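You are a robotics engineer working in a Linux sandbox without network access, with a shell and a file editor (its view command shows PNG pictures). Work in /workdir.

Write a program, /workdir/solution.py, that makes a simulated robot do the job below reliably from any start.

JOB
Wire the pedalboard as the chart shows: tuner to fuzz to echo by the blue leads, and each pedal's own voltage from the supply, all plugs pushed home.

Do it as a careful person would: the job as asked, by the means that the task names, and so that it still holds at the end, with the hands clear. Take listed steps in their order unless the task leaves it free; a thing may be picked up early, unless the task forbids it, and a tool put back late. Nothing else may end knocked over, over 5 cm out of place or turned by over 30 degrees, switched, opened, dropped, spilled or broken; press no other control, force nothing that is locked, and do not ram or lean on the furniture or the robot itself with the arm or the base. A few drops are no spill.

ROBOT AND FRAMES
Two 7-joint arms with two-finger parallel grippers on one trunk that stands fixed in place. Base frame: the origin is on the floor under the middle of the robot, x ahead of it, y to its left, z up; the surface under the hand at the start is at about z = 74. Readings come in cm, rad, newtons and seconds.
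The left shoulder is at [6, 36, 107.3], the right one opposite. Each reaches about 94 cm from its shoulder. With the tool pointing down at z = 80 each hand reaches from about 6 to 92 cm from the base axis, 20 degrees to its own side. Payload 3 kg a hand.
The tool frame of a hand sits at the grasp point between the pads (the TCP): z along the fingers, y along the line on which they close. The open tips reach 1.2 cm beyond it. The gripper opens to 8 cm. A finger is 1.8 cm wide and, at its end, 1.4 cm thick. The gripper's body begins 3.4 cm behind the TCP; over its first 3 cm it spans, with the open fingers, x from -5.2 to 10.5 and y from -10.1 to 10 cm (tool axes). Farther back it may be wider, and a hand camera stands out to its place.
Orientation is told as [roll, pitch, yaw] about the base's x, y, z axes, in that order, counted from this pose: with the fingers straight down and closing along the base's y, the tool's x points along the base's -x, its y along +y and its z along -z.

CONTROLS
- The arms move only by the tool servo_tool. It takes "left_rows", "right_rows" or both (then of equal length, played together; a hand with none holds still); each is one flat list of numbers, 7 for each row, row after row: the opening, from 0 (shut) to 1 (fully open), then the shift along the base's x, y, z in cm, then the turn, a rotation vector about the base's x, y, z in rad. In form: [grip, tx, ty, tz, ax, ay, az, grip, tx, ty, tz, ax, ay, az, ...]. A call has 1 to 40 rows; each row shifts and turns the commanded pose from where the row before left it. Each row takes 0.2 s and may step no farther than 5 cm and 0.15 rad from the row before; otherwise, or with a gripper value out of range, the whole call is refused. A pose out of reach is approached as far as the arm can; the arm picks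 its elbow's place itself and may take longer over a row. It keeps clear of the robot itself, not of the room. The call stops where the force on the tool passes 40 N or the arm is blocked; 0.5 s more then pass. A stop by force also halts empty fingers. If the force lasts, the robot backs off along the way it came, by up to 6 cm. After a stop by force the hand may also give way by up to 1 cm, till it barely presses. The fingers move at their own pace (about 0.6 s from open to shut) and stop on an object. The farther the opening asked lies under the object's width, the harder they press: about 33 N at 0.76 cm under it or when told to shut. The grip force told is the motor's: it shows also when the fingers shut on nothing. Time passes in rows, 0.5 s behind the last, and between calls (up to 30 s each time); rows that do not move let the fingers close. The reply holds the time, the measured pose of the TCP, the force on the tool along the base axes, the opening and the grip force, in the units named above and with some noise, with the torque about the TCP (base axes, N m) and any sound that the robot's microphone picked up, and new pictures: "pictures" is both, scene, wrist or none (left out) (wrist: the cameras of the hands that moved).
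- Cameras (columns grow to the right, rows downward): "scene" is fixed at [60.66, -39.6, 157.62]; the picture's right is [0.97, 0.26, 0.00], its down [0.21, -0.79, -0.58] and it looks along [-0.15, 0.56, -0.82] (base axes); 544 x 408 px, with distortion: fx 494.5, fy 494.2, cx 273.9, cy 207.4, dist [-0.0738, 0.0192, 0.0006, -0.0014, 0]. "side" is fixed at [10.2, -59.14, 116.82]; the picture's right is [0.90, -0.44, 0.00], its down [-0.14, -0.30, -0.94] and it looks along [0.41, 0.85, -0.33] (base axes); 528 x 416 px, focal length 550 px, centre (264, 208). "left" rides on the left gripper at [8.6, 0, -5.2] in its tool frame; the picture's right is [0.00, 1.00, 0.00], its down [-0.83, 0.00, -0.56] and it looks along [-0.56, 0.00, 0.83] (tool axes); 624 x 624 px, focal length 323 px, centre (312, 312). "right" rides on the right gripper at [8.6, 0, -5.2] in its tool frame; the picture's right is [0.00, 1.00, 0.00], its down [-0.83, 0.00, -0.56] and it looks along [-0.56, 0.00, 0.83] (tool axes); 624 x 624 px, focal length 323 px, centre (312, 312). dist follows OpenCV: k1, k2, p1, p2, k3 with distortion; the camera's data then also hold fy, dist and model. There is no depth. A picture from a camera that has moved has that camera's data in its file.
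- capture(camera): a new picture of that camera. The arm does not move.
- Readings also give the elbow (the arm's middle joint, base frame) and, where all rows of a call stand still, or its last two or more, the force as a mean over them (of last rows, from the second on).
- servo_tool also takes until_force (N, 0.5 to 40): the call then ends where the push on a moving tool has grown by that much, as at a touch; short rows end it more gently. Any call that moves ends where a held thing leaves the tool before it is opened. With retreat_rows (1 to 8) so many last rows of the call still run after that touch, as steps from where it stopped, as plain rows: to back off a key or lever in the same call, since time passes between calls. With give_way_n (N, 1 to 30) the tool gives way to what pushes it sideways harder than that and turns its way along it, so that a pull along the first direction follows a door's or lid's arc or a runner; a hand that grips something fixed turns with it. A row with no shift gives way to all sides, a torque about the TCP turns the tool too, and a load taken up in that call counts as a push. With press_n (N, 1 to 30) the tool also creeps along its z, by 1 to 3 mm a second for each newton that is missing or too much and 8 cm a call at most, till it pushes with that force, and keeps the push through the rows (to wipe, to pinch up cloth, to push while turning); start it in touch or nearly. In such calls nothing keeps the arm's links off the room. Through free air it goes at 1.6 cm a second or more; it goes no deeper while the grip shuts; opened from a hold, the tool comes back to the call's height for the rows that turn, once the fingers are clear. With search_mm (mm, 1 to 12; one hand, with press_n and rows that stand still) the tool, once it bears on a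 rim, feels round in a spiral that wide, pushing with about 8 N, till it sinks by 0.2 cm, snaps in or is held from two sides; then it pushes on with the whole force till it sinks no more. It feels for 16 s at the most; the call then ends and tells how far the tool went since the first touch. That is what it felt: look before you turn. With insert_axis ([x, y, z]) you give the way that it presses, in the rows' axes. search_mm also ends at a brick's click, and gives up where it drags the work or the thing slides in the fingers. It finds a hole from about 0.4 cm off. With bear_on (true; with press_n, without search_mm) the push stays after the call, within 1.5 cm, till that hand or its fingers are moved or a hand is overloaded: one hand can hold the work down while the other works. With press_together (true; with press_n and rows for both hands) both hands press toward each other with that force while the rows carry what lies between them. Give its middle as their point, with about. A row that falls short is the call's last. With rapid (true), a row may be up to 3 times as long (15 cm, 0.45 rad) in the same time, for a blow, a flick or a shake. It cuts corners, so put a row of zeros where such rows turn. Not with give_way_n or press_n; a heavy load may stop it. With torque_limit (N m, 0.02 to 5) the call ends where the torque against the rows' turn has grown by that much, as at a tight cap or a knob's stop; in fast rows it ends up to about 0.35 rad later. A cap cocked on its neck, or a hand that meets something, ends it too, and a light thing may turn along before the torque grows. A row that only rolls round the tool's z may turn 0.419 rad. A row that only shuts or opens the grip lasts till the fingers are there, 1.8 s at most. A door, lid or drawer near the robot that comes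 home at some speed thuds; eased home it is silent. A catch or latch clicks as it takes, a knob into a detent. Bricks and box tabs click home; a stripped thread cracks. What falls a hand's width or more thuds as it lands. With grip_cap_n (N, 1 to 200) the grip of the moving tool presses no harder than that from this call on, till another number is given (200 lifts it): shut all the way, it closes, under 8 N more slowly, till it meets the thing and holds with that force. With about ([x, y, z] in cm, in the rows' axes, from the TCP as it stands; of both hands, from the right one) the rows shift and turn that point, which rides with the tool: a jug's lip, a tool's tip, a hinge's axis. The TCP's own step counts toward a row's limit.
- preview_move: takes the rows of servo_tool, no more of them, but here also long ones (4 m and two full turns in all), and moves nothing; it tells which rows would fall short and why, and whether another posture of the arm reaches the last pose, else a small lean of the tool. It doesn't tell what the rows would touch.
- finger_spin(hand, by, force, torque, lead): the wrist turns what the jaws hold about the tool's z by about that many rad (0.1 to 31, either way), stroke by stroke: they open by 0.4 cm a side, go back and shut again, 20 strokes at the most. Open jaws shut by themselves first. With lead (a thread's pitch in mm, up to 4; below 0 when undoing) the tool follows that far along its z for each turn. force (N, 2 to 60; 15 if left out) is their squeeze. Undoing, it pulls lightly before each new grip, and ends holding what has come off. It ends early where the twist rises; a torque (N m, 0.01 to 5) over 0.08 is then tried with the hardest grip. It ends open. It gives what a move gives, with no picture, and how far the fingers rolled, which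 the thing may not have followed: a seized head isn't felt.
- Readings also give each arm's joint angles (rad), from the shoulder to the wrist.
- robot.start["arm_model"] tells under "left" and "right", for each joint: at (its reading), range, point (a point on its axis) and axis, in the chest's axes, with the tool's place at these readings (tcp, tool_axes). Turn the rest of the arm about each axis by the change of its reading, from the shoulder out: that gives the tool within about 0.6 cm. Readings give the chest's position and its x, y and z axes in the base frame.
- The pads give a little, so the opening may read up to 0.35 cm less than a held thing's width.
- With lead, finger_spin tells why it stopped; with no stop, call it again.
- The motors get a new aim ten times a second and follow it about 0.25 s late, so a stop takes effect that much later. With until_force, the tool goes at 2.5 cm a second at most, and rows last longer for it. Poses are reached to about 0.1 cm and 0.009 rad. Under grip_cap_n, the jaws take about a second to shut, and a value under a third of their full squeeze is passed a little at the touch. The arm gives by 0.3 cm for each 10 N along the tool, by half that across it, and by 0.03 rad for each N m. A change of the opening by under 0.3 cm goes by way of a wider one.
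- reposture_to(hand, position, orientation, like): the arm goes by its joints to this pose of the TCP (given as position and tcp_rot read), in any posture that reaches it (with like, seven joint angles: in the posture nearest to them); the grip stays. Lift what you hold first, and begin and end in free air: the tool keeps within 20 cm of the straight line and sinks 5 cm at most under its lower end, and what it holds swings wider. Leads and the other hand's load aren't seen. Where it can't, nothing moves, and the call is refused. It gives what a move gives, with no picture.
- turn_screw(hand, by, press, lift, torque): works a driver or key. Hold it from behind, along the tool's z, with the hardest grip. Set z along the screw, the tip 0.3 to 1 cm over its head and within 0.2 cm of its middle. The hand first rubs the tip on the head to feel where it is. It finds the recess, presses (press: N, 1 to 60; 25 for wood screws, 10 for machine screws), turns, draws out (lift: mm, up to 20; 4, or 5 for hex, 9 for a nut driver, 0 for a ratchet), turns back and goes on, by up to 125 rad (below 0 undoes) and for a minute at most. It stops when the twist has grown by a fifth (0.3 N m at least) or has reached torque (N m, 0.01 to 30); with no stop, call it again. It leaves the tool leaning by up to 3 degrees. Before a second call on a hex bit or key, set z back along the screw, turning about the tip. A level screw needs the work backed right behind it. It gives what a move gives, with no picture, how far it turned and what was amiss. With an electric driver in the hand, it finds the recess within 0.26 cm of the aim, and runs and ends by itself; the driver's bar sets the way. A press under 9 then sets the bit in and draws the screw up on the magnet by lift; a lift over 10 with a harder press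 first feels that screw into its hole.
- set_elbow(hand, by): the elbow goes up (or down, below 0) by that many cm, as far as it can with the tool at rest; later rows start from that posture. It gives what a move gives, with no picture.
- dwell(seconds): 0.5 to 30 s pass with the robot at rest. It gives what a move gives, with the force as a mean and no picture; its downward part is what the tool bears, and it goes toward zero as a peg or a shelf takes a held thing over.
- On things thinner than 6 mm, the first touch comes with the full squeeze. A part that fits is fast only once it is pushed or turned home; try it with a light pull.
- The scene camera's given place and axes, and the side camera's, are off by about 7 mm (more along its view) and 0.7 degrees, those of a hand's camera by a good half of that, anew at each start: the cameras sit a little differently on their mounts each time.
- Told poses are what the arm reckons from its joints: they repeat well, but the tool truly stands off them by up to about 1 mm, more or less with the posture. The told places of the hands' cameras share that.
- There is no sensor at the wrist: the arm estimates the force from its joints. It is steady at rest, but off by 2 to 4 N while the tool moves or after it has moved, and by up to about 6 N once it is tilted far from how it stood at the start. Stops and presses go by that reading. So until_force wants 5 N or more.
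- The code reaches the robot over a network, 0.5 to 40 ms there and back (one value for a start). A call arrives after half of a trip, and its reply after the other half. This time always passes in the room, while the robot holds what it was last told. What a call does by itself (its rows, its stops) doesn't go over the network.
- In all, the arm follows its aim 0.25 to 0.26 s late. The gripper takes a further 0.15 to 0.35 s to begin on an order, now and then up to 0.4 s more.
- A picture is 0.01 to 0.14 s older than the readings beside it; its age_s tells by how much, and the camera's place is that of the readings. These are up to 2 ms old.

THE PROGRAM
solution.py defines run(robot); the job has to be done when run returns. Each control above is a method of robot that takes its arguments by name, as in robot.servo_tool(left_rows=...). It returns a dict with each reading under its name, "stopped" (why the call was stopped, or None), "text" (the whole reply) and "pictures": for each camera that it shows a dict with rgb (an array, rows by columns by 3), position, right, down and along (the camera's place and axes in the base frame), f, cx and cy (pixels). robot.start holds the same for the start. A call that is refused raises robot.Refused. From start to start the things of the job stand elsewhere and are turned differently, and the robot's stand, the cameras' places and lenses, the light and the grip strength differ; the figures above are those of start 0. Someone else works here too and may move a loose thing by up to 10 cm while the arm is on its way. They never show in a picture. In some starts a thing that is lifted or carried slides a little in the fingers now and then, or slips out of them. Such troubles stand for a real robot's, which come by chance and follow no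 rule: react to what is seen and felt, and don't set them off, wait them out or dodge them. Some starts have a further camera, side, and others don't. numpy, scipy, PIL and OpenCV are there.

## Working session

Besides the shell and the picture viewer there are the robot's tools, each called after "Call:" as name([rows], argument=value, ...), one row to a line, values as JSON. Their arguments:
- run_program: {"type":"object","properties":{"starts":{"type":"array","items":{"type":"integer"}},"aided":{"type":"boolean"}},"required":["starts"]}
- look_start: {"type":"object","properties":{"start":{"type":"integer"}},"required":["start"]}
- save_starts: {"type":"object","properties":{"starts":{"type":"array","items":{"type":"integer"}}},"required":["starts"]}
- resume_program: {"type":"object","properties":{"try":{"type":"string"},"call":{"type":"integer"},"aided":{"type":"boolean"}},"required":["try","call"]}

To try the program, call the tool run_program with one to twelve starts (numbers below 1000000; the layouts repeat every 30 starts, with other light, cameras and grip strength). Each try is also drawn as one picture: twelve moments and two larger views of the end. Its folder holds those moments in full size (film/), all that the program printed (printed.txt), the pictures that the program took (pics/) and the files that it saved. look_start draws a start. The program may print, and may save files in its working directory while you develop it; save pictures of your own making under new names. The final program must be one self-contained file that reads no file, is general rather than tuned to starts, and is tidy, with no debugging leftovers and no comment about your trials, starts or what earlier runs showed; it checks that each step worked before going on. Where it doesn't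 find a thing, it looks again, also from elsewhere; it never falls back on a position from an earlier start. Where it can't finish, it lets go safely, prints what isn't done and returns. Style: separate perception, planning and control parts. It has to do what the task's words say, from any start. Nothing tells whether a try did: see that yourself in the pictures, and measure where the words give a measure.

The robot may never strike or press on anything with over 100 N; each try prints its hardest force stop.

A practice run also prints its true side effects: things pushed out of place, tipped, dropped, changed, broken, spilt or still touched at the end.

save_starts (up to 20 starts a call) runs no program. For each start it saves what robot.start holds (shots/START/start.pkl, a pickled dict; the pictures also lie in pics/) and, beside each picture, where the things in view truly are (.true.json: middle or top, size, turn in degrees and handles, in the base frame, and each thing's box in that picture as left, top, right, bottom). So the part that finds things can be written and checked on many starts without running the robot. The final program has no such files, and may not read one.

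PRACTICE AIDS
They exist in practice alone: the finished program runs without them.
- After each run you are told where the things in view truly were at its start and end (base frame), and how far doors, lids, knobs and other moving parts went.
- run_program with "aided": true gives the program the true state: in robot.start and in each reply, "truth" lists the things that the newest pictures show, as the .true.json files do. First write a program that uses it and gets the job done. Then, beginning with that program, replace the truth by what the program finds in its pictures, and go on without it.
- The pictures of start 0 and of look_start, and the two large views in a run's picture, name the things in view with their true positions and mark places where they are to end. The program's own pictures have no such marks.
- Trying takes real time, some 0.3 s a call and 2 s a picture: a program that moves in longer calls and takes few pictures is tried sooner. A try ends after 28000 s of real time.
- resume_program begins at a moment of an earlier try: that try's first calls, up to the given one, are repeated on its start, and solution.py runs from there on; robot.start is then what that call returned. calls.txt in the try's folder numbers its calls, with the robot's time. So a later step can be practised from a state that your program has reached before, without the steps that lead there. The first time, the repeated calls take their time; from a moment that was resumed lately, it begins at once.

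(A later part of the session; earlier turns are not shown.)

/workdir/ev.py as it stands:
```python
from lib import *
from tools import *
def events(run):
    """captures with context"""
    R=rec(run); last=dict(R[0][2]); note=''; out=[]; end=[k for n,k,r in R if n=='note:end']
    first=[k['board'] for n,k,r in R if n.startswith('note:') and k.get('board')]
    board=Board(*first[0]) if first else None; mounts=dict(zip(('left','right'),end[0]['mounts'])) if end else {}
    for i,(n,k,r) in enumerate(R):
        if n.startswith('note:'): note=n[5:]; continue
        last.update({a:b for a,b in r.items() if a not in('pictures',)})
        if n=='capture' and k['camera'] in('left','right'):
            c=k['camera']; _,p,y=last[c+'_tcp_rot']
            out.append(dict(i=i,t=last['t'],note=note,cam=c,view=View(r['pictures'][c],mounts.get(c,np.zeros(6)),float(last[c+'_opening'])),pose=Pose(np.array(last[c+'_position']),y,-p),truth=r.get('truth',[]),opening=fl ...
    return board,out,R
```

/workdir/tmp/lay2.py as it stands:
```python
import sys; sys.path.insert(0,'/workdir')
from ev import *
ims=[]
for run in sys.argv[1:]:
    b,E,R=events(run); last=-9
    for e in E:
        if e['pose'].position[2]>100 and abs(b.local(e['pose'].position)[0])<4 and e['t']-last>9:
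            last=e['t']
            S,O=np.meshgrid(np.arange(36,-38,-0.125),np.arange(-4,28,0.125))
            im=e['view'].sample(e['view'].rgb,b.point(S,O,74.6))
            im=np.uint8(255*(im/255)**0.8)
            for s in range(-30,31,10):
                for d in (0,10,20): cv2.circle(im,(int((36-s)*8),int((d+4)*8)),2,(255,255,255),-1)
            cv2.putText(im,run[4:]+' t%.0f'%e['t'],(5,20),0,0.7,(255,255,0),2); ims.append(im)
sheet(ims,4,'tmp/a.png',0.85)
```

Call:
run_program(starts=[31,32,33,34,35,37,45,46,47,48,50,54], aided=true)

```text
start 31: the program ran to its end; ended at 383 s after 181 calls; force stops 0; side effects: none; picture: runs/033_start31/film.png
truly, at the start (base frame, cm): blue patch lead middle [49.8, 21.6, 74.3]; patch plug middle [48.3, 33.1, 74.7], turned -3.0 degrees; patch plug middle [52.5, 32.8, 74.7], turned -3.0 degrees; blue patch lead middle [66.4, 14.4, 74.4]; patch plug middle [66.4, 2.9, 74.7], turned 170.0 degrees; patch plug middle [62.3, 3.5, 74.7], turned 168.0 degrees; black power lead middle [64.3, 16.2, 74.4]; power plug middle [61.1, 26.3, 74.5], turned 6.0 degrees; power plug middle [65.8, 26.4, 74.6], turned 6.0 degrees; black power lead middle [57.0, 1.3, 74.3]; power plug middle [64.1, -6.4, 74.5], turned -148.0 degrees; power plug middle [60.6, -8.6, 74.5], turned -148.0 degrees; door lever middle [33.9, 55.1, 102.1], turned to -0.0 degrees (shut 0.0, open 40.0); small valve middle [63.4, -18.4, 78.2], turned -30.0 degrees; rectifier valve middle [69.2, -18.4, 79.4], turned -65.0 degrees; fuse middle [57.5, -18.4, 76.0], turned -90.0 degrees
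truly, at the end (base frame, cm): blue patch lead middle [59.2, 29.8, 76.0]; patch plug middle [70.3, 32.4, 77.8], turned -91.0 degrees; patch plug middle [70.3, 27.2, 77.8], turned -90.0 degrees; blue patch lead middle [59.5, 12.7, 76.1]; patch plug middle [70.2, 20.0, 77.8], turned -90.0 degrees; patch plug middle [70.1, 4.8, 77.8], turned -91.0 degrees; black power lead middle [59.7, 8.0, 76.2]; power plug middle [69.5, 14.4, 77.8], turned -90.0 degrees; power plug middle [69.4, 1.3, 77.8], turned -92.0 degrees; black power lead middle [59.8, 16.8, 76.3]; power plug middle [69.6, 23.6, 77.8], turned -90.0 degrees; power plug middle [69.5, 10.4, 77.9], turned -91.0 degrees; door lever middle [33.9, 55.1, 102.1], turned to -0.0 degrees (shut 0.0, open 40.0); door middle [5.0, 55.1, 99.9], turned to 0.0 degrees (shut 0.0, open 100.0)
truly, parts that move: door lever turns from 0 (shut) to 40 (open) degrees: -0 at the start, -0 to -0 on the way, -0 at the end; door turns from 0 (shut) to 100 (open) degrees: 0 at the start, 0 to 0 on the way, 0 at the end
20 black>supply 18 V left
68 black>echo 18 V left
98 blue>echo in left
142   hold [-1.95 -0.04  0.7  -0.04  0.52]
157 blue>fuzz out left
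189 blue>fuzz in left
234   hold [-1.45 -0.03  0.43  0.    0.59]
249 blue>tuner out left
267   hold [-1.55 -0.03  0.61 -0.    0.54]
283 black>supply 9 V left
338 black>fuzz 9 V left
375   seats [ 0.07 -0.01 -0.11 -0.03  0.14 -0.   -0.05  0.07]
383 The pedalboard is wired.
real 772 cpu 30 {'servo_tool': 636, 'capture': 60, 'dwell': 32, 'reposture_to': 3} 8

start 32: the program ran to its end; ended at 639 s after 287 calls; force stops 0; side effects: none; picture: runs/033_start32/film.png
truly, at the start (base frame, cm): blue patch lead middle [38.5, 25.1, 74.3]; patch plug middle [39.0, 36.6, 74.7], turned -13.0 degrees; patch plug middle [43.1, 35.7, 74.7], turned -13.0 degrees; blue patch lead middle [43.5, 5.1, 74.7]; patch plug middle [52.0, -2.6, 74.7], turned -141.0 degrees; patch plug middle [48.7, -5.3, 74.7], turned -141.0 degrees; black power lead middle [50.2, 26.6, 74.3]; power plug middle [48.8, 37.0, 74.5], turned -4.0 degrees; power plug middle [53.0, 36.7, 74.5], turned -4.0 degrees; black power lead middle [43.7, 10.2, 74.3]; power plug middle [41.8, -0.1, 74.5], turned 158.0 degrees; power plug middle [37.9, 1.5, 74.5], turned 158.0 degrees; rectifier valve middle [59.2, -18.4, 79.4], turned -65.0 degrees; power valve middle [65.0, -18.4, 78.7], turned -50.0 degrees; door lever middle [23.9, 55.1, 102.1], turned to -0.0 degrees (shut 0.0, open 40.0); power valve middle [65.0, -23.6, 78.7], turned -145.0 degrees
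truly, at the end (base frame, cm): blue patch lead middle [48.5, 24.8, 76.0]; patch plug middle [59.8, 26.5, 77.8], turned -96.0 degrees; patch plug middle [59.3, 21.3, 77.8], turned -96.0 degrees; blue patch lead middle [47.3, 7.6, 76.1]; patch plug middle [58.6, 14.1, 77.8], turned -95.0 degrees; patch plug middle [57.1, -1.0, 77.8], turned -96.0 degrees; black power lead middle [47.2, 3.4, 76.0]; power plug middle [57.4, 8.6, 77.8], turned -95.0 degrees; power plug middle [56.1, -4.5, 77.8], turned -96.0 degrees; black power lead middle [48.0, 11.8, 76.1]; power plug middle [58.3, 17.8, 77.8], turned -95.0 degrees; power plug middle [57.0, 4.7, 77.9], turned -95.0 degrees; door lever middle [23.9, 55.1, 102.1], turned to -0.0 degrees (shut 0.0, open 40.0); amplifier chassis middle [57.0, -45.0, 79.9], turned -90.0 degrees; pilot bulb middle [47.5, -23.6, 76.5], turned -90.0 degrees; small valve middle [53.4, -23.6, 78.2], turned -70.0 degrees
truly, parts that move: door lever turns from 0 (shut) to 40 (open) degrees: -0 at the start, -0 to -0 on the way, -0 at the end
20 blue>echo in left
54   hold [-1.07  0.09  0.52  0.03  0.54]
69 blue>fuzz out left
88   hold [-1.02  0.08  0.2  -0.01  0.58]
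103 blue>fuzz in left
166 blue>tuner out left
184   hold [-1.37  0.08  0.5   0.02  0.55]
199 black>LAY left
207 Trouble: there is no room for the fingers
215 Dragging a black lead into the open left
243 black cord to LAY left
301 Dragging a black lead into the open left
327 black>supply 9 V left
371 Trouble: the plug has slid too far back in the fingers
388 Dragging a black lead into the open left
411 black>supply 18 V left
467 black>echo 18 V left
497 black cord to LAY left
543 black>supply 9 V left
595 black>fuzz 9 V left
633   seats [ 0.03 -0.01 -0.05  0.02  0.09  0.11  0.07  0.03]
639 The pedalboard is wired.
real 1310 cpu 51 {'servo_tool': 1097, 'capture': 73, 'dwell': 55, 'reposture_to': 12} 8

start 33: the program ran to its end; ended at 556 s after 248 calls; force stops 0; side effects: none; picture: runs/033_start33/film.png
truly, at the start (base frame, cm): blue patch lead middle [49.5, 21.2, 74.3]; patch plug middle [48.8, 32.7, 74.7], turned -7.0 degrees; patch plug middle [52.9, 32.2, 74.7], turned -7.0 degrees; blue patch lead middle [56.0, 6.8, 74.8]; patch plug middle [62.7, -2.8, 74.7], turned 42.0 degrees; patch plug middle [59.8, -2.8, 74.8], turned 11.0 degrees; black power lead middle [61.1, 16.1, 74.4]; power plug middle [57.5, 25.5, 74.6], turned 8.0 degrees; power plug middle [61.3, 27.0, 74.5], turned 8.0 degrees; black power lead middle [57.1, 8.0, 74.4]; power plug middle [54.6, -2.0, 74.5], turned 158.0 degrees; power plug middle [50.9, -0.6, 74.5], turned 156.0 degrees; door lever middle [33.9, 60.1, 102.1], turned to -0.0 degrees (shut 0.0, open 40.0); small valve middle [63.4, -13.4, 78.2], turned -30.0 degrees; rectifier valve middle [69.2, -13.4, 79.4], turned -65.0 degrees; fuse middle [57.5, -13.4, 76.0], turned -90.0 degrees
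truly, at the end (base frame, cm): blue patch lead middle [59.0, 15.7, 76.0]; patch plug middle [69.2, 23.9, 77.8], turned -87.0 degrees; patch plug middle [70.0, 8.8, 77.8], turned -87.0 degrees; blue patch lead middle [57.6, 32.9, 76.4]; patch plug middle [68.8, 31.1, 77.8], turned 93.0 degrees; patch plug middle [68.5, 36.3, 77.8], turned 93.0 degrees; black power lead middle [59.5, 11.5, 76.6]; power plug middle [69.6, 5.1, 77.8], turned 93.0 degrees; power plug middle [68.9, 18.3, 77.8], turned 93.0 degrees; black power lead middle [59.0, 20.3, 76.3]; power plug middle [68.4, 27.5, 77.8], turned -87.0 degrees; power plug middle [69.1, 14.3, 77.8], turned -88.0 degrees; door lever middle [33.9, 60.1, 102.1], turned to -0.0 degrees (shut 0.0, open 40.0); door middle [5.0, 60.1, 99.9], turned to 0.0 degrees (shut 0.0, open 100.0)
truly, parts that move: door lever turns from 0 (shut) to 40 (open) degrees: -0 at the start, -0 to -0 on the way, -0 at the end; door turns from 0 (shut) to 100 (open) degrees: 0 at the start, 0 to 0 on the way, 0 at the end
20 blue>echo in left
60   hold [-1.23  0.04  0.44 -0.    0.53]
74 blue>fuzz out left
90   hold [-1.33  0.05  0.51  0.01  0.52]
104 black>LAY left
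172 black>supply 9 V left
230 black>fuzz 9 V left
265 blue cord to LAY left
317 blue>fuzz in left
360   hold [-1.16  0.08  0.44  0.02  0.57]
374 blue>tuner out left
393   hold [-1.14  0.06  0.44  0.02  0.58]
412 black cord to LAY left
459 black>supply 18 V left
509 black>echo 18 V left
548   seats [0.02 0.01 0.08 0.01 0.07 0.09 0.05 0.11]
556 The pedalboard is wired.
real 1114 cpu 46 {'servo_tool': 916, 'capture': 69, 'reposture_to': 10, 'dwell': 50} 8

start 34: the program ran to its end; ended at 456 s after 206 calls; force stops 0; side effects: none; picture: runs/033_start34/film.png
truly, at the start (base frame, cm): blue patch lead middle [49.2, 25.1, 74.3]; patch plug middle [50.0, 36.6, 74.7], turned -15.0 degrees; patch plug middle [54.1, 35.5, 74.7], turned -15.0 degrees; blue patch lead middle [65.1, 0.9, 74.3]; patch plug middle [64.4, -10.6, 74.7], turned 166.0 degrees; patch plug middle [60.4, -9.6, 74.7], turned 166.0 degrees; black power lead middle [56.7, 15.9, 74.3]; power plug middle [58.4, 26.5, 74.5], turned -21.0 degrees; power plug middle [62.9, 24.2, 74.5], turned -26.0 degrees; black power lead middle [53.8, 8.9, 74.4]; power plug middle [54.3, -2.0, 74.5], turned 171.0 degrees; power plug middle [49.1, -0.2, 74.5], turned 169.0 degrees; door lever middle [33.9, 55.1, 102.1], turned to -0.0 degrees (shut 0.0, open 40.0); fuse middle [57.5, -18.4, 76.0], turned -90.0 degrees; small valve middle [63.4, -18.4, 78.2], turned -30.0 degrees; pilot bulb middle [57.5, -23.6, 76.5], turned -90.0 degrees
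truly, at the end (base frame, cm): blue patch lead middle [55.6, 12.1, 76.1]; patch plug middle [65.8, 20.3, 77.8], turned -87.0 degrees; patch plug middle [66.6, 5.1, 77.8], turned -87.0 degrees; blue patch lead middle [54.1, 29.4, 76.0]; patch plug middle [65.1, 32.7, 77.8], turned -87.0 degrees; patch plug middle [65.4, 27.5, 77.8], turned -87.0 degrees; black power lead middle [56.2, 8.0, 75.8]; power plug middle [65.5, 14.6, 77.8], turned -86.0 degrees; power plug middle [66.2, 1.5, 77.8], turned -87.0 degrees; black power lead middle [55.8, 16.5, 76.2]; power plug middle [65.0, 23.8, 77.8], turned -87.0 degrees; power plug middle [65.7, 10.7, 77.9], turned -86.0 degrees; door lever middle [33.9, 55.1, 102.1], turned to -0.0 degrees (shut 0.0, open 40.0); door middle [5.0, 55.1, 99.9], turned to 0.0 degrees (shut 0.0, open 100.0)
truly, parts that move: door lever turns from 0 (shut) to 40 (open) degrees: -0 at the start, -0 to -0 on the way, -0 at the end; door turns from 0 (shut) to 100 (open) degrees: 0 at the start, 0 to 0 on the way, 0 at the end
20 black cord to LAY left
64 Dragging a blue lead into the open left
92 black>supply 18 V left
128   hold [-0.84  0.05  1.    0.25  0.34]
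141 black>echo 18 V left
169 blue>echo in left
229 blue>fuzz out left
261 black>supply 9 V left
320 black>fuzz 9 V left
350 blue>fuzz in left
409 blue>tuner out left
428   hold [-1.16  0.09  0.48  0.    0.53]
449   seats [ 0.   -0.06 -0.13 -0.1  -0.    0.04  0.   -0.05]
456 The pedalboard is wired.
real 871 cpu 46 {'servo_tool': 703, 'capture': 57, 'reposture_to': 17, 'dwell': 36} 8

start 35: the program ran to its end; ended at 444 s after 204 calls; force stops 0; side effects: none; picture: runs/033_start35/film.png
truly, at the start (base frame, cm): blue patch lead middle [55.4, 23.1, 74.6]; patch plug middle [54.5, 34.5, 74.7], turned -5.0 degrees; patch plug middle [57.4, 34.3, 74.7], turned -2.0 degrees; blue patch lead middle [65.2, 15.4, 74.3]; patch plug middle [66.6, 4.0, 74.7], turned 176.0 degrees; patch plug middle [62.4, 4.2, 74.7], turned 176.0 degrees; black power lead middle [65.2, 30.1, 74.3]; power plug middle [62.4, 40.2, 74.5], turned 4.0 degrees; power plug middle [66.6, 40.5, 74.5], turned 4.0 degrees; black power lead middle [57.5, 19.3, 74.3]; power plug middle [58.8, 8.9, 74.5], turned 173.0 degrees; power plug middle [53.1, 9.5, 74.5], turned 170.0 degrees; door lever middle [38.9, 60.1, 102.1], turned to -0.0 degrees (shut 0.0, open 40.0); small valve middle [68.4, -13.4, 78.2], turned -30.0 degrees; fuse middle [62.5, -13.4, 76.0], turned -90.0 degrees; rectifier valve middle [74.2, -13.4, 79.4], turned -65.0 degrees
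truly, at the end (base frame, cm): blue patch lead middle [59.7, 13.4, 76.0]; patch plug middle [70.8, 20.0, 77.8], turned -93.0 degrees; patch plug middle [69.8, 4.9, 77.8], turned -94.0 degrees; blue patch lead middle [60.3, 30.4, 76.0]; patch plug middle [71.6, 32.4, 77.8], turned -94.0 degrees; patch plug middle [71.3, 27.2, 77.8], turned -94.0 degrees; black power lead middle [59.8, 8.9, 76.0]; power plug middle [69.8, 14.5, 77.8], turned -94.0 degrees; power plug middle [68.9, 1.3, 77.8], turned -94.0 degrees; black power lead middle [60.4, 17.8, 75.8]; power plug middle [70.4, 23.6, 77.8], turned -94.0 degrees; power plug middle [69.5, 10.5, 77.8], turned -94.0 degrees; door lever middle [38.9, 60.1, 102.1], turned to -0.0 degrees (shut 0.0, open 40.0); door middle [10.0, 60.1, 99.9], turned to 0.0 degrees (shut 0.0, open 100.0)
truly, parts that move: door lever turns from 0 (shut) to 40 (open) degrees: -0 at the start, -0 to -0 on the way, -0 at the end; door turns from 0 (shut) to 100 (open) degrees: 0 at the start, 0 to 0 on the way, 0 at the end
20 blue>fuzz in left
59   hold [-1.68  0.02  1.18  0.26  0.4 ]
74 blue>tuner out left
88   hold [-1.64  0.01  0.52 -0.01  0.53]
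108 blue cord to LAY left
161 black>fuzz 9 V left
220 black>supply 9 V left
251 blue>fuzz out left
291   hold [-1.25 -0.    0.51  0.01  0.53]
306 blue>echo in left
339 black>supply 18 V left
396 black>echo 18 V left
437   seats [-0.   -0.01  0.07  0.01  0.08  0.08 -0.01  0.  ]
444 The pedalboard is wired.
real 887 cpu 39 {'servo_tool': 715, 'capture': 61, 'reposture_to': 14, 'dwell': 36} 8

start 37: the program ran to its end; ended at 408 s after 179 calls; force stops 0; side effects: none; picture: runs/033_start37/film.png
truly, at the start (base frame, cm): blue patch lead middle [56.7, 15.6, 74.3]; patch plug middle [49.7, 24.8, 74.7], turned 27.0 degrees; patch plug middle [53.4, 26.7, 74.7], turned 27.0 degrees; blue patch lead middle [57.7, 0.9, 74.3]; patch plug middle [63.8, -8.8, 74.7], turned -158.0 degrees; patch plug middle [59.9, -10.4, 74.7], turned -158.0 degrees; black power lead middle [62.9, 20.7, 74.3]; power plug middle [59.6, 30.6, 74.5], turned 7.0 degrees; power plug middle [63.7, 31.1, 74.5], turned 7.0 degrees; black power lead middle [48.5, 0.3, 74.3]; power plug middle [52.3, -9.4, 74.5], turned -170.0 degrees; power plug middle [48.2, -10.1, 74.5], turned -170.0 degrees; door lever middle [33.9, 55.1, 102.1], turned to -0.0 degrees (shut 0.0, open 40.0); rectifier valve middle [69.2, -18.4, 79.4], turned -65.0 degrees; small valve middle [63.4, -18.4, 78.2], turned -30.0 degrees; small valve middle [63.4, -23.6, 78.2], turned -70.0 degrees
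truly, at the end (base frame, cm): blue patch lead middle [59.3, 26.3, 76.1]; patch plug middle [70.5, 29.3, 77.8], turned -90.0 degrees; patch plug middle [70.5, 24.1, 77.8], turned -89.0 degrees; blue patch lead middle [60.0, 9.3, 76.0]; patch plug middle [70.6, 16.9, 77.8], turned -89.0 degrees; patch plug middle [70.7, 1.7, 77.8], turned -90.0 degrees; black power lead middle [60.4, 4.7, 76.0]; power plug middle [70.0, 11.3, 77.8], turned -89.0 degrees; power plug middle [70.1, -1.9, 77.8], turned -90.0 degrees; black power lead middle [60.3, 13.7, 76.1]; power plug middle [70.0, 7.3, 77.9], turned -90.0 degrees; door lever middle [33.9, 55.1, 102.1], turned to -0.0 degrees (shut 0.0, open 40.0); door middle [5.0, 55.1, 99.9], turned to 0.0 degrees (shut 0.0, open 100.0)
truly, parts that move: door lever turns from 0 (shut) to 40 (open) degrees: -0 at the start, -0 to -0 on the way, -0 at the end; door turns from 0 (shut) to 100 (open) degrees: 0 at the start, 0 to 0 on the way, 0 at the end
20 blue>fuzz out left
63   hold [-1.58 -0.11  0.55  0.01  0.55]
78 blue>echo in left
107 black>supply 18 V left
169 black>echo 18 V left
202 black>supply 9 V left
270 black>fuzz 9 V left
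296   rock -0.3 True
304 blue>fuzz in left
361 blue>tuner out left
400   seats [0.07 0.03 0.08 0.   0.08 0.06 0.01 0.06]
408 The pedalboard is wired.
real 841 cpu 40 {'servo_tool': 679, 'capture': 60, 'dwell': 33, 'reposture_to': 6} 8

start 45: the program ran to its end; ended at 379 s after 176 calls; force stops 0; side effects: none; picture: runs/033_start45/film.png
truly, at the start (base frame, cm): blue patch lead middle [53.0, 27.9, 74.3]; patch plug middle [49.1, 38.7, 74.7], turned 9.0 degrees; patch plug middle [53.3, 39.4, 74.7], turned 9.0 degrees; blue patch lead middle [54.5, 11.4, 74.3]; patch plug middle [63.2, 3.8, 74.7], turned -142.0 degrees; patch plug middle [59.9, 1.2, 74.7], turned -141.0 degrees; black power lead middle [62.2, 26.4, 74.3]; power plug middle [63.3, 36.8, 74.5], turned -18.0 degrees; power plug middle [67.3, 35.5, 74.5], turned -18.0 degrees; black power lead middle [47.3, 21.5, 74.3]; power plug middle [54.9, 13.7, 74.6], turned -147.0 degrees; power plug middle [48.2, 10.7, 74.5], turned -162.0 degrees; small valve middle [63.4, -13.4, 78.2], turned -30.0 degrees; fuse middle [57.5, -13.4, 76.0], turned -90.0 degrees; rectifier valve middle [69.2, -13.4, 79.4], turned -65.0 degrees; pilot bulb middle [57.5, -18.6, 76.5], turned -90.0 degrees
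truly, at the end (base frame, cm): blue patch lead middle [60.5, 29.5, 76.0]; patch plug middle [71.7, 31.9, 77.8], turned -93.0 degrees; patch plug middle [71.6, 26.7, 77.8], turned -92.0 degrees; blue patch lead middle [60.4, 12.5, 76.1]; patch plug middle [71.3, 19.5, 77.8], turned -92.0 degrees; patch plug middle [70.7, 4.3, 77.8], turned -92.0 degrees; black power lead middle [60.6, 7.9, 76.0]; power plug middle [70.4, 13.9, 77.9], turned -92.0 degrees; power plug middle [70.0, 0.7, 77.8], turned -92.0 degrees; black power lead middle [60.9, 16.8, 75.8]; power plug middle [70.8, 23.1, 77.8], turned -92.0 degrees; power plug middle [70.3, 9.9, 77.8], turned -93.0 degrees; door lever middle [33.9, 60.1, 102.1], turned to -0.0 degrees (shut 0.0, open 40.0); door middle [5.0, 60.1, 99.9], turned to 0.0 degrees (shut 0.0, open 100.0)
truly, parts that move: door turns from 0 (shut) to 100 (open) degrees: 0 at the start, 0 to 0 on the way, 0 at the end; door lever turns from 0 (shut) to 40 (open) degrees: -0 at the start, -0 to -0 on the way, -0 at the end
22 black>supply 9 V left
73 black>fuzz 9 V left
99 blue>fuzz out left
154 blue>echo in left
186 black>supply 18 V left
243 black>echo 18 V left
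276 blue>fuzz in left
332 blue>tuner out left
371   seats [ 0.04  0.01  0.16  0.02  0.08  0.08 -0.01  0.12]
379 The pedalboard is wired.
real 715 cpu 29 {'servo_tool': 583, 'capture': 58, 'reposture_to': 6, 'dwell': 26} 8

start 46: the program ran to its end; ended at 485 s after 220 calls; force stops 0; side effects: none; picture: runs/033_start46/film.png
truly, at the start (base frame, cm): blue patch lead middle [60.5, 10.0, 74.9]; patch plug middle [58.8, 21.4, 74.7], turned -4.0 degrees; patch plug middle [62.8, 21.2, 74.7], turned -3.0 degrees; blue patch lead middle [70.1, 2.9, 74.3]; patch plug middle [72.7, -8.4, 74.7], turned -177.0 degrees; patch plug middle [68.5, -8.6, 74.7], turned -177.0 degrees; black power lead middle [70.4, 28.4, 74.3]; power plug middle [68.9, 38.8, 74.5], turned -3.0 degrees; power plug middle [73.1, 38.6, 74.5], turned -3.0 degrees; black power lead middle [64.5, 14.5, 74.3]; power plug middle [62.4, 4.2, 74.5], turned 157.0 degrees; power plug middle [58.6, 5.8, 74.5], turned 157.0 degrees; door lever middle [43.9, 55.1, 102.1], turned to -0.0 degrees (shut 0.0, open 40.0); fuse middle [67.5, -18.4, 76.0], turned -90.0 degrees; small valve middle [73.4, -18.4, 78.2], turned -30.0 degrees; pilot bulb middle [67.5, -23.6, 76.5], turned -90.0 degrees
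truly, at the end (base frame, cm): blue patch lead middle [66.7, 22.4, 76.3]; patch plug middle [78.0, 24.4, 77.8], turned -93.0 degrees; patch plug middle [77.7, 19.2, 77.8], turned -93.0 degrees; blue patch lead middle [66.3, 5.3, 76.1]; patch plug middle [77.3, 12.0, 77.8], turned -93.0 degrees; patch plug middle [76.5, -3.1, 77.8], turned -94.0 degrees; black power lead middle [66.3, 0.6, 76.1]; power plug middle [76.4, 6.5, 77.8], turned -93.0 degrees; power plug middle [75.6, -6.7, 77.8], turned -94.0 degrees; black power lead middle [66.9, 9.8, 75.8]; power plug middle [76.9, 15.6, 77.8], turned -93.0 degrees; power plug middle [76.2, 2.5, 77.8], turned -93.0 degrees; door lever middle [43.9, 55.1, 102.1], turned to -0.0 degrees (shut 0.0, open 40.0); door middle [15.0, 55.1, 99.9], turned to 0.0 degrees (shut 0.0, open 100.0)
truly, parts that move: door lever turns from 0 (shut) to 40 (open) degrees: -0 at the start, -0 to -0 on the way, -0 at the end; door turns from 0 (shut) to 100 (open) degrees: 0 at the start, 0 to 0 on the way, 0 at the end
25 blue>tuner out left
79 blue>fuzz in left
95   hold [-3.01  0.02  0.72  0.04  0.56]
111 blue cord to LAY left
164 black>fuzz 9 V left
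228 black>supply 9 V left
259 blue>fuzz out left
313 blue>echo in right
347   hold [-1.74 -0.09  0.47  0.    0.58]
354   rock -0.3 False
357   rock 0.3 True
371 black>supply 18 V left
428 black>echo 18 V right
478   seats [0.05 0.02 0.14 0.04 0.09 0.09 0.06 0.04]
485 The pedalboard is wired.
real 900 cpu 37 {'servo_tool': 744, 'capture': 68, 'reposture_to': 8, 'dwell': 34} 8

start 47: the program ran to its end; ended at 755 s after 350 calls; force stops 0; side effects: none; picture: runs/033_start47/film.png
truly, at the start (base frame, cm): blue patch lead middle [56.8, 20.1, 74.5]; patch plug middle [49.7, 29.2, 74.7], turned 27.0 degrees; patch plug middle [53.5, 31.1, 74.7], turned 28.0 degrees; blue patch lead middle [64.3, 2.1, 74.5]; patch plug middle [62.7, -9.3, 74.7], turned 162.0 degrees; patch plug middle [58.7, -8.0, 74.7], turned 160.0 degrees; black power lead middle [63.4, 15.3, 74.3]; power plug middle [60.6, 24.8, 74.6], turned 0.0 degrees; power plug middle [62.5, 25.8, 74.5], turned 15.0 degrees; black power lead middle [52.0, 5.3, 74.3]; power plug middle [53.5, -5.0, 74.5], turned 177.0 degrees; power plug middle [49.3, -4.8, 74.5], turned 177.0 degrees; door lever middle [33.9, 55.1, 102.1], turned to -0.0 degrees (shut 0.0, open 40.0); pedalboard middle [72.3, 12.3, 77.9], turned -89.0 degrees; fuse middle [57.5, -18.4, 76.0], turned -90.0 degrees; small valve middle [63.4, -18.4, 78.2], turned -30.0 degrees
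truly, at the end (base frame, cm): blue patch lead middle [46.0, -2.8, 74.3]; patch plug middle [57.4, -1.1, 74.7], turned -94.0 degrees; patch plug middle [57.2, -5.8, 74.7], turned -91.0 degrees; blue patch lead middle [66.1, 1.8, 74.3]; patch plug middle [61.9, -11.0, 74.7], turned 153.0 degrees; patch plug middle [53.0, 3.1, 74.7], turned 96.0 degrees; black power lead middle [55.7, 11.5, 76.3]; power plug middle [64.9, 19.0, 77.8], turned -87.0 degrees; power plug middle [64.9, 5.8, 77.9], turned -88.0 degrees; black power lead middle [44.8, 22.7, 74.2]; power plug middle [53.9, 24.6, 74.8], turned -102.0 degrees; power plug middle [55.6, 19.7, 74.7], turned -96.0 degrees; small valve middle [63.4, -18.4, 78.2], turned -30.0 degrees; fuse middle [57.5, -18.4, 76.0], turned -90.0 degrees; rectifier valve middle [69.2, -18.4, 79.4], turned -65.0 degrees; pilot bulb middle [57.5, -23.6, 76.5], turned -90.0 degrees
truly, parts that move: door lever turns from 0 (shut) to 40 (open) degrees: -0 at the start, -0 to -0 on the way, -0 at the end
18 Dragging a blue lead into the open left
46 Dragging a black lead into the open left
79 black cord to LAY left
127 black>LAY left
170 blue cord to LAY left
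218 blue>tuner out left
266 blue>fuzz in left
272 Trouble: something is in the way of the fingers
279 blue>fuzz in left
313 black>LAY left
373 Unplugging fuzz in to make way for another lead.
392 Laying the lead in tuner out again left
432 black cord to LAY left
472 black>LAY left
513 black>fuzz 9 V left
549   rock -0.3 True
557 black>supply 9 V left
569   hold [-0.75 -0.05  0.75  0.06  0.26]
576   rock -0.3 False
578   rock 0.3 False
578   push False 0.38 -1.01
594   rock -0.3 False
595   rock 0.3 False
595   push False 0.45 -0.98
598   hold [-0.19 -0.01  0.58 -0.06  0.26]
611   rock -0.3 False
613   rock 0.3 False
613   push False 0.88 -0.53
614 Trouble: the plug does not go into supply 9 V
628 black>supply 9 V left
642   hold [ 0.34 -0.01  0.78  0.25  0.27]
648   rock -0.3 False
650   rock 0.3 False
650   push False 1.75 0.15
653   hold [0.51 0.   0.6  0.26 0.2 ]
653 Trouble: the plug does not sit well in the fingers
668 black>supply 9 V left
691   rock -0.3 False
692   rock 0.3 False
692   push False -0.42 -2.21
714   rock -0.3 False
716   rock 0.3 False
716   push False -0.34 -1.76
720   hold [-1.32 -0.05  1.19  0.23  0.36]
738   rock -0.3 False
740   rock 0.3 True
755 Unplugging supply 9 V to make way for another lead.
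real 1450 cpu 103 {'servo_tool': 1152, 'capture': 92, 'dwell': 73, 'reposture_to': 6} 2

start 48: the program ran to its end; ended at 417 s after 192 calls; force stops 0; side effects: none; picture: runs/033_start48/film.png
truly, at the start (base frame, cm): blue patch lead middle [51.6, 24.7, 74.3]; patch plug middle [49.6, 36.0, 74.7], turned 0.0 degrees; patch plug middle [53.8, 36.0, 74.7], turned 0.0 degrees; blue patch lead middle [58.6, 5.4, 74.5]; patch plug middle [61.2, -5.7, 74.7], turned -177.0 degrees; patch plug middle [57.1, -6.1, 74.7], turned -179.0 degrees; black power lead middle [56.9, 16.5, 74.3]; power plug middle [55.9, 27.0, 74.5], turned -5.0 degrees; power plug middle [60.1, 26.5, 74.5], turned -6.0 degrees; black power lead middle [49.7, 3.4, 74.3]; power plug middle [51.8, -6.8, 74.5], turned -180.0 degrees; power plug middle [47.6, -6.8, 74.5], turned -180.0 degrees; door lever middle [33.9, 55.1, 102.1], turned to -0.0 degrees (shut 0.0, open 40.0); fuse middle [57.5, -18.4, 76.0], turned -90.0 degrees; small valve middle [63.4, -18.4, 78.2], turned -30.0 degrees; pilot bulb middle [57.5, -23.6, 76.5], turned -90.0 degrees
truly, at the end (base frame, cm): blue patch lead middle [54.0, 25.8, 76.0]; patch plug middle [65.2, 28.3, 77.8], turned -91.0 degrees; patch plug middle [65.1, 23.1, 77.8], turned -91.0 degrees; blue patch lead middle [54.1, 8.4, 76.0]; patch plug middle [64.9, 15.9, 77.8], turned -91.0 degrees; patch plug middle [64.6, 0.7, 77.8], turned -92.0 degrees; black power lead middle [54.3, 4.2, 76.2]; power plug middle [64.2, 10.3, 77.8], turned -91.0 degrees; power plug middle [63.9, -2.9, 77.8], turned -92.0 degrees; black power lead middle [54.5, 13.1, 76.0]; power plug middle [64.4, 19.5, 77.8], turned -91.0 degrees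; power plug middle [64.1, 6.3, 77.8], turned -91.0 degrees; door lever middle [33.9, 55.1, 102.1], turned to -0.0 degrees (shut 0.0, open 40.0); door middle [5.0, 55.1, 99.9], turned to 0.0 degrees (shut 0.0, open 100.0)
truly, parts that move: door lever turns from 0 (shut) to 40 (open) degrees: -0 at the start, -0 to -0 on the way, -0 at the end; door turns from 0 (shut) to 100 (open) degrees: 0 at the start, 0 to 0 on the way, 0 at the end
21 blue>LAY left
64 blue>echo in left
98   hold [-2.54 -0.03  0.77  0.11  0.48]
105   rock -0.3 False
108   rock 0.3 True
116 blue>fuzz out left
143 black>supply 9 V left
201 black>fuzz 9 V left
232 black>supply 18 V left
288 black>echo 18 V left
318 blue>fuzz in left
371 blue>tuner out left
411   seats [-0.01 -0.02  0.04 -0.01  0.08  0.1   0.08  0.01]
417 The pedalboard is wired.
real 796 cpu 38 {'servo_tool': 654, 'capture': 57, 'dwell': 38} 8

start 50: the program ran to its end; ended at 592 s after 291 calls; force stops 0; side effects: none; picture: runs/033_start50/film.png
truly, at the start (base frame, cm): blue patch lead middle [44.0, 29.5, 74.3]; patch plug middle [44.3, 41.1, 74.7], turned -12.0 degrees; patch plug middle [48.4, 40.2, 74.7], turned -12.0 degrees; blue patch lead middle [52.5, 18.2, 74.5]; patch plug middle [56.5, 7.3, 74.7], turned -169.0 degrees; patch plug middle [53.3, 6.8, 74.7], turned -166.0 degrees; black power lead middle [55.3, 27.8, 74.3]; power plug middle [52.5, 37.9, 74.5], turned 4.0 degrees; power plug middle [56.6, 38.2, 74.5], turned 4.0 degrees; black power lead middle [45.9, 4.9, 74.3]; power plug middle [46.7, -5.6, 74.5], turned 173.0 degrees; power plug middle [42.6, -5.0, 74.5], turned 173.0 degrees; door lever middle [28.9, 60.1, 102.1], turned to -0.0 degrees (shut 0.0, open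 40.0); fuse middle [52.5, -13.4, 76.0], turned -90.0 degrees; small valve middle [58.4, -13.4, 78.2], turned -30.0 degrees; pilot bulb middle [52.5, -18.6, 76.5], turned -90.0 degrees
truly, at the end (base frame, cm): blue patch lead middle [60.8, 29.2, 74.8]; patch plug middle [55.8, 38.8, 74.7], turned -148.0 degrees; patch plug middle [58.0, 40.2, 74.7], turned -168.0 degrees; blue patch lead middle [42.0, 0.9, 74.4]; patch plug middle [53.4, 4.1, 74.7], turned -92.0 degrees; patch plug middle [53.1, -3.9, 74.7], turned -101.0 degrees; black power lead middle [64.4, 32.9, 74.3]; power plug middle [58.9, 41.9, 74.5], turned 24.0 degrees; power plug middle [60.3, 41.9, 74.5], turned 34.0 degrees; black power lead middle [50.1, 12.6, 75.2]; power plug middle [60.8, 17.8, 77.9], turned -87.0 degrees; power plug middle [58.2, 4.2, 74.8], turned -110.0 degrees; pedalboard middle [68.1, 20.5, 77.9], turned -88.0 degrees; wiring chart middle [85.2, 5.8, 87.7], turned -89.0 degrees; door lever middle [28.9, 60.1, 102.1], turned to -0.0 degrees (shut 0.0, open 40.0); small valve middle [58.4, -13.4, 78.2], turned -30.0 degrees
truly, parts that move: door lever turns from 0 (shut) to 40 (open) degrees: -0 at the start, -0 to -0 on the way, -0 at the end
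21 blue>echo in left
69 blue>fuzz out left
97 black>supply 9 V left
157 black>fuzz 9 V left
186   rock -0.3 False
188   rock 0.3 True
202 Unplugging fuzz 9 V to make way for another lead.
219 Laying the lead in supply 9 V again left
275 Unplugging fuzz out to make way for another lead.
295 Laying the lead in echo in again left
335 blue>LAY left
377 blue>LAY left
419 blue>LAY left
458 black>supply 18 V left
501 black>echo 18 V left
515   hold [-0.51  0.05  0.82  0.16  0.3 ]
521   rock -0.3 False
523   rock 0.3 False
523   push False 1.63 -0.73
525   hold [-1.54 -0.05  1.03  0.23  0.25]
525 Trouble: the plug does not sit well in the fingers
538 black>echo 18 V left
553   hold [-1.16  0.01  1.34  0.28  0.26]
560   rock -0.3 True
573 Unplugging echo 18 V to make way for another lead.
592 Laying the lead in supply 18 V again left
real 1102 cpu 74 {'servo_tool': 871, 'capture': 74, 'dwell': 61, 'reposture_to': 4} 1

start 54: the program ran to its end; ended at 517 s after 230 calls; force stops 0; side effects: none; picture: runs/033_start54/film.png
truly, at the start (base frame, cm): blue patch lead middle [57.1, 15.7, 74.6]; patch plug middle [53.5, 26.6, 74.7], turned 8.0 degrees; patch plug middle [57.7, 27.3, 74.7], turned 7.0 degrees; blue patch lead middle [66.9, 1.5, 74.3]; patch plug middle [66.3, -10.1, 74.7], turned 167.0 degrees; patch plug middle [62.2, -9.1, 74.7], turned 167.0 degrees; black power lead middle [65.6, 25.8, 74.3]; power plug middle [61.7, 35.5, 74.5], turned 10.0 degrees; power plug middle [65.9, 36.2, 74.5], turned 10.0 degrees; black power lead middle [58.1, 9.8, 74.3]; power plug middle [57.3, -0.6, 74.5], turned 164.0 degrees; power plug middle [53.3, 0.5, 74.5], turned 164.0 degrees; door lever middle [38.9, 55.1, 102.1], turned to -0.0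 degrees (shut 0.0, open 40.0); pedalboard middle [75.5, 11.8, 77.9], turned -90.0 degrees; fuse middle [62.5, -18.4, 76.0], turned -90.0 degrees; pilot bulb middle [62.5, -23.6, 76.5], turned -90.0 degrees
truly, at the end (base frame, cm): blue patch lead middle [57.7, 24.6, 76.1]; patch plug middle [68.8, 27.4, 77.8], turned -90.0 degrees; patch plug middle [68.8, 22.2, 77.8], turned -90.0 degrees; blue patch lead middle [58.2, 7.5, 76.1]; patch plug middle [68.8, 15.0, 77.8], turned -90.0 degrees; patch plug middle [68.8, -0.2, 77.8], turned -90.0 degrees; black power lead middle [58.5, 3.0, 76.2]; power plug middle [68.2, 9.4, 77.8], turned -89.0 degrees; power plug middle [68.2, -3.8, 77.8], turned -90.0 degrees; black power lead middle [58.6, 12.1, 75.8]; power plug middle [68.2, 18.6, 77.8], turned -89.0 degrees; power plug middle [68.2, 5.4, 77.8], turned -90.0 degrees; door lever middle [38.9, 55.1, 102.1], turned to -0.0 degrees (shut 0.0, open 40.0); door middle [10.0, 55.1, 99.9], turned to 0.0 degrees (shut 0.0, open 100.0)
truly, parts that move: door lever turns from 0 (shut) to 40 (open) degrees: -0 at the start, -0 to -0 on the way, -0 at the end; door turns from 0 (shut) to 100 (open) degrees: 0 at the start, 0 to 0 on the way, 0 at the end
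19 blue>fuzz in left
71 blue>tuner out left
100 black cord to LAY left
112 Trouble: something is in the way of the fingers
119 black cord to LAY left
132 Trouble: the fingers shut to 0.00 cm, not to 0.38 cm
140 black cord to LAY left
153 Trouble: the fingers shut to 0.00 cm, not to 0.38 cm
161 blue cord to LAY right
227 black>fuzz 9 V left
288 black>supply 9 V left
318 blue>fuzz out left
365   hold [-2.11  0.18  0.63 -0.01  0.54]
379 blue>echo in left
405   rock -0.3 False
408   rock 0.3 True
416 black>supply 18 V left
471 black>echo 18 V left
511   seats [-0.04 -0.01  0.03 -0.    0.09  0.13  0.04  0.11]
517 The pedalboard is wired.
real 980 cpu 48 {'servo_tool': 806, 'capture': 67, 'dwell': 37} 8
```

```bash
cd /workdir && cp -r src tmp/src_033 && python tmp/lay2.py 033_start47 033_start50
```

```text
(no output)
```

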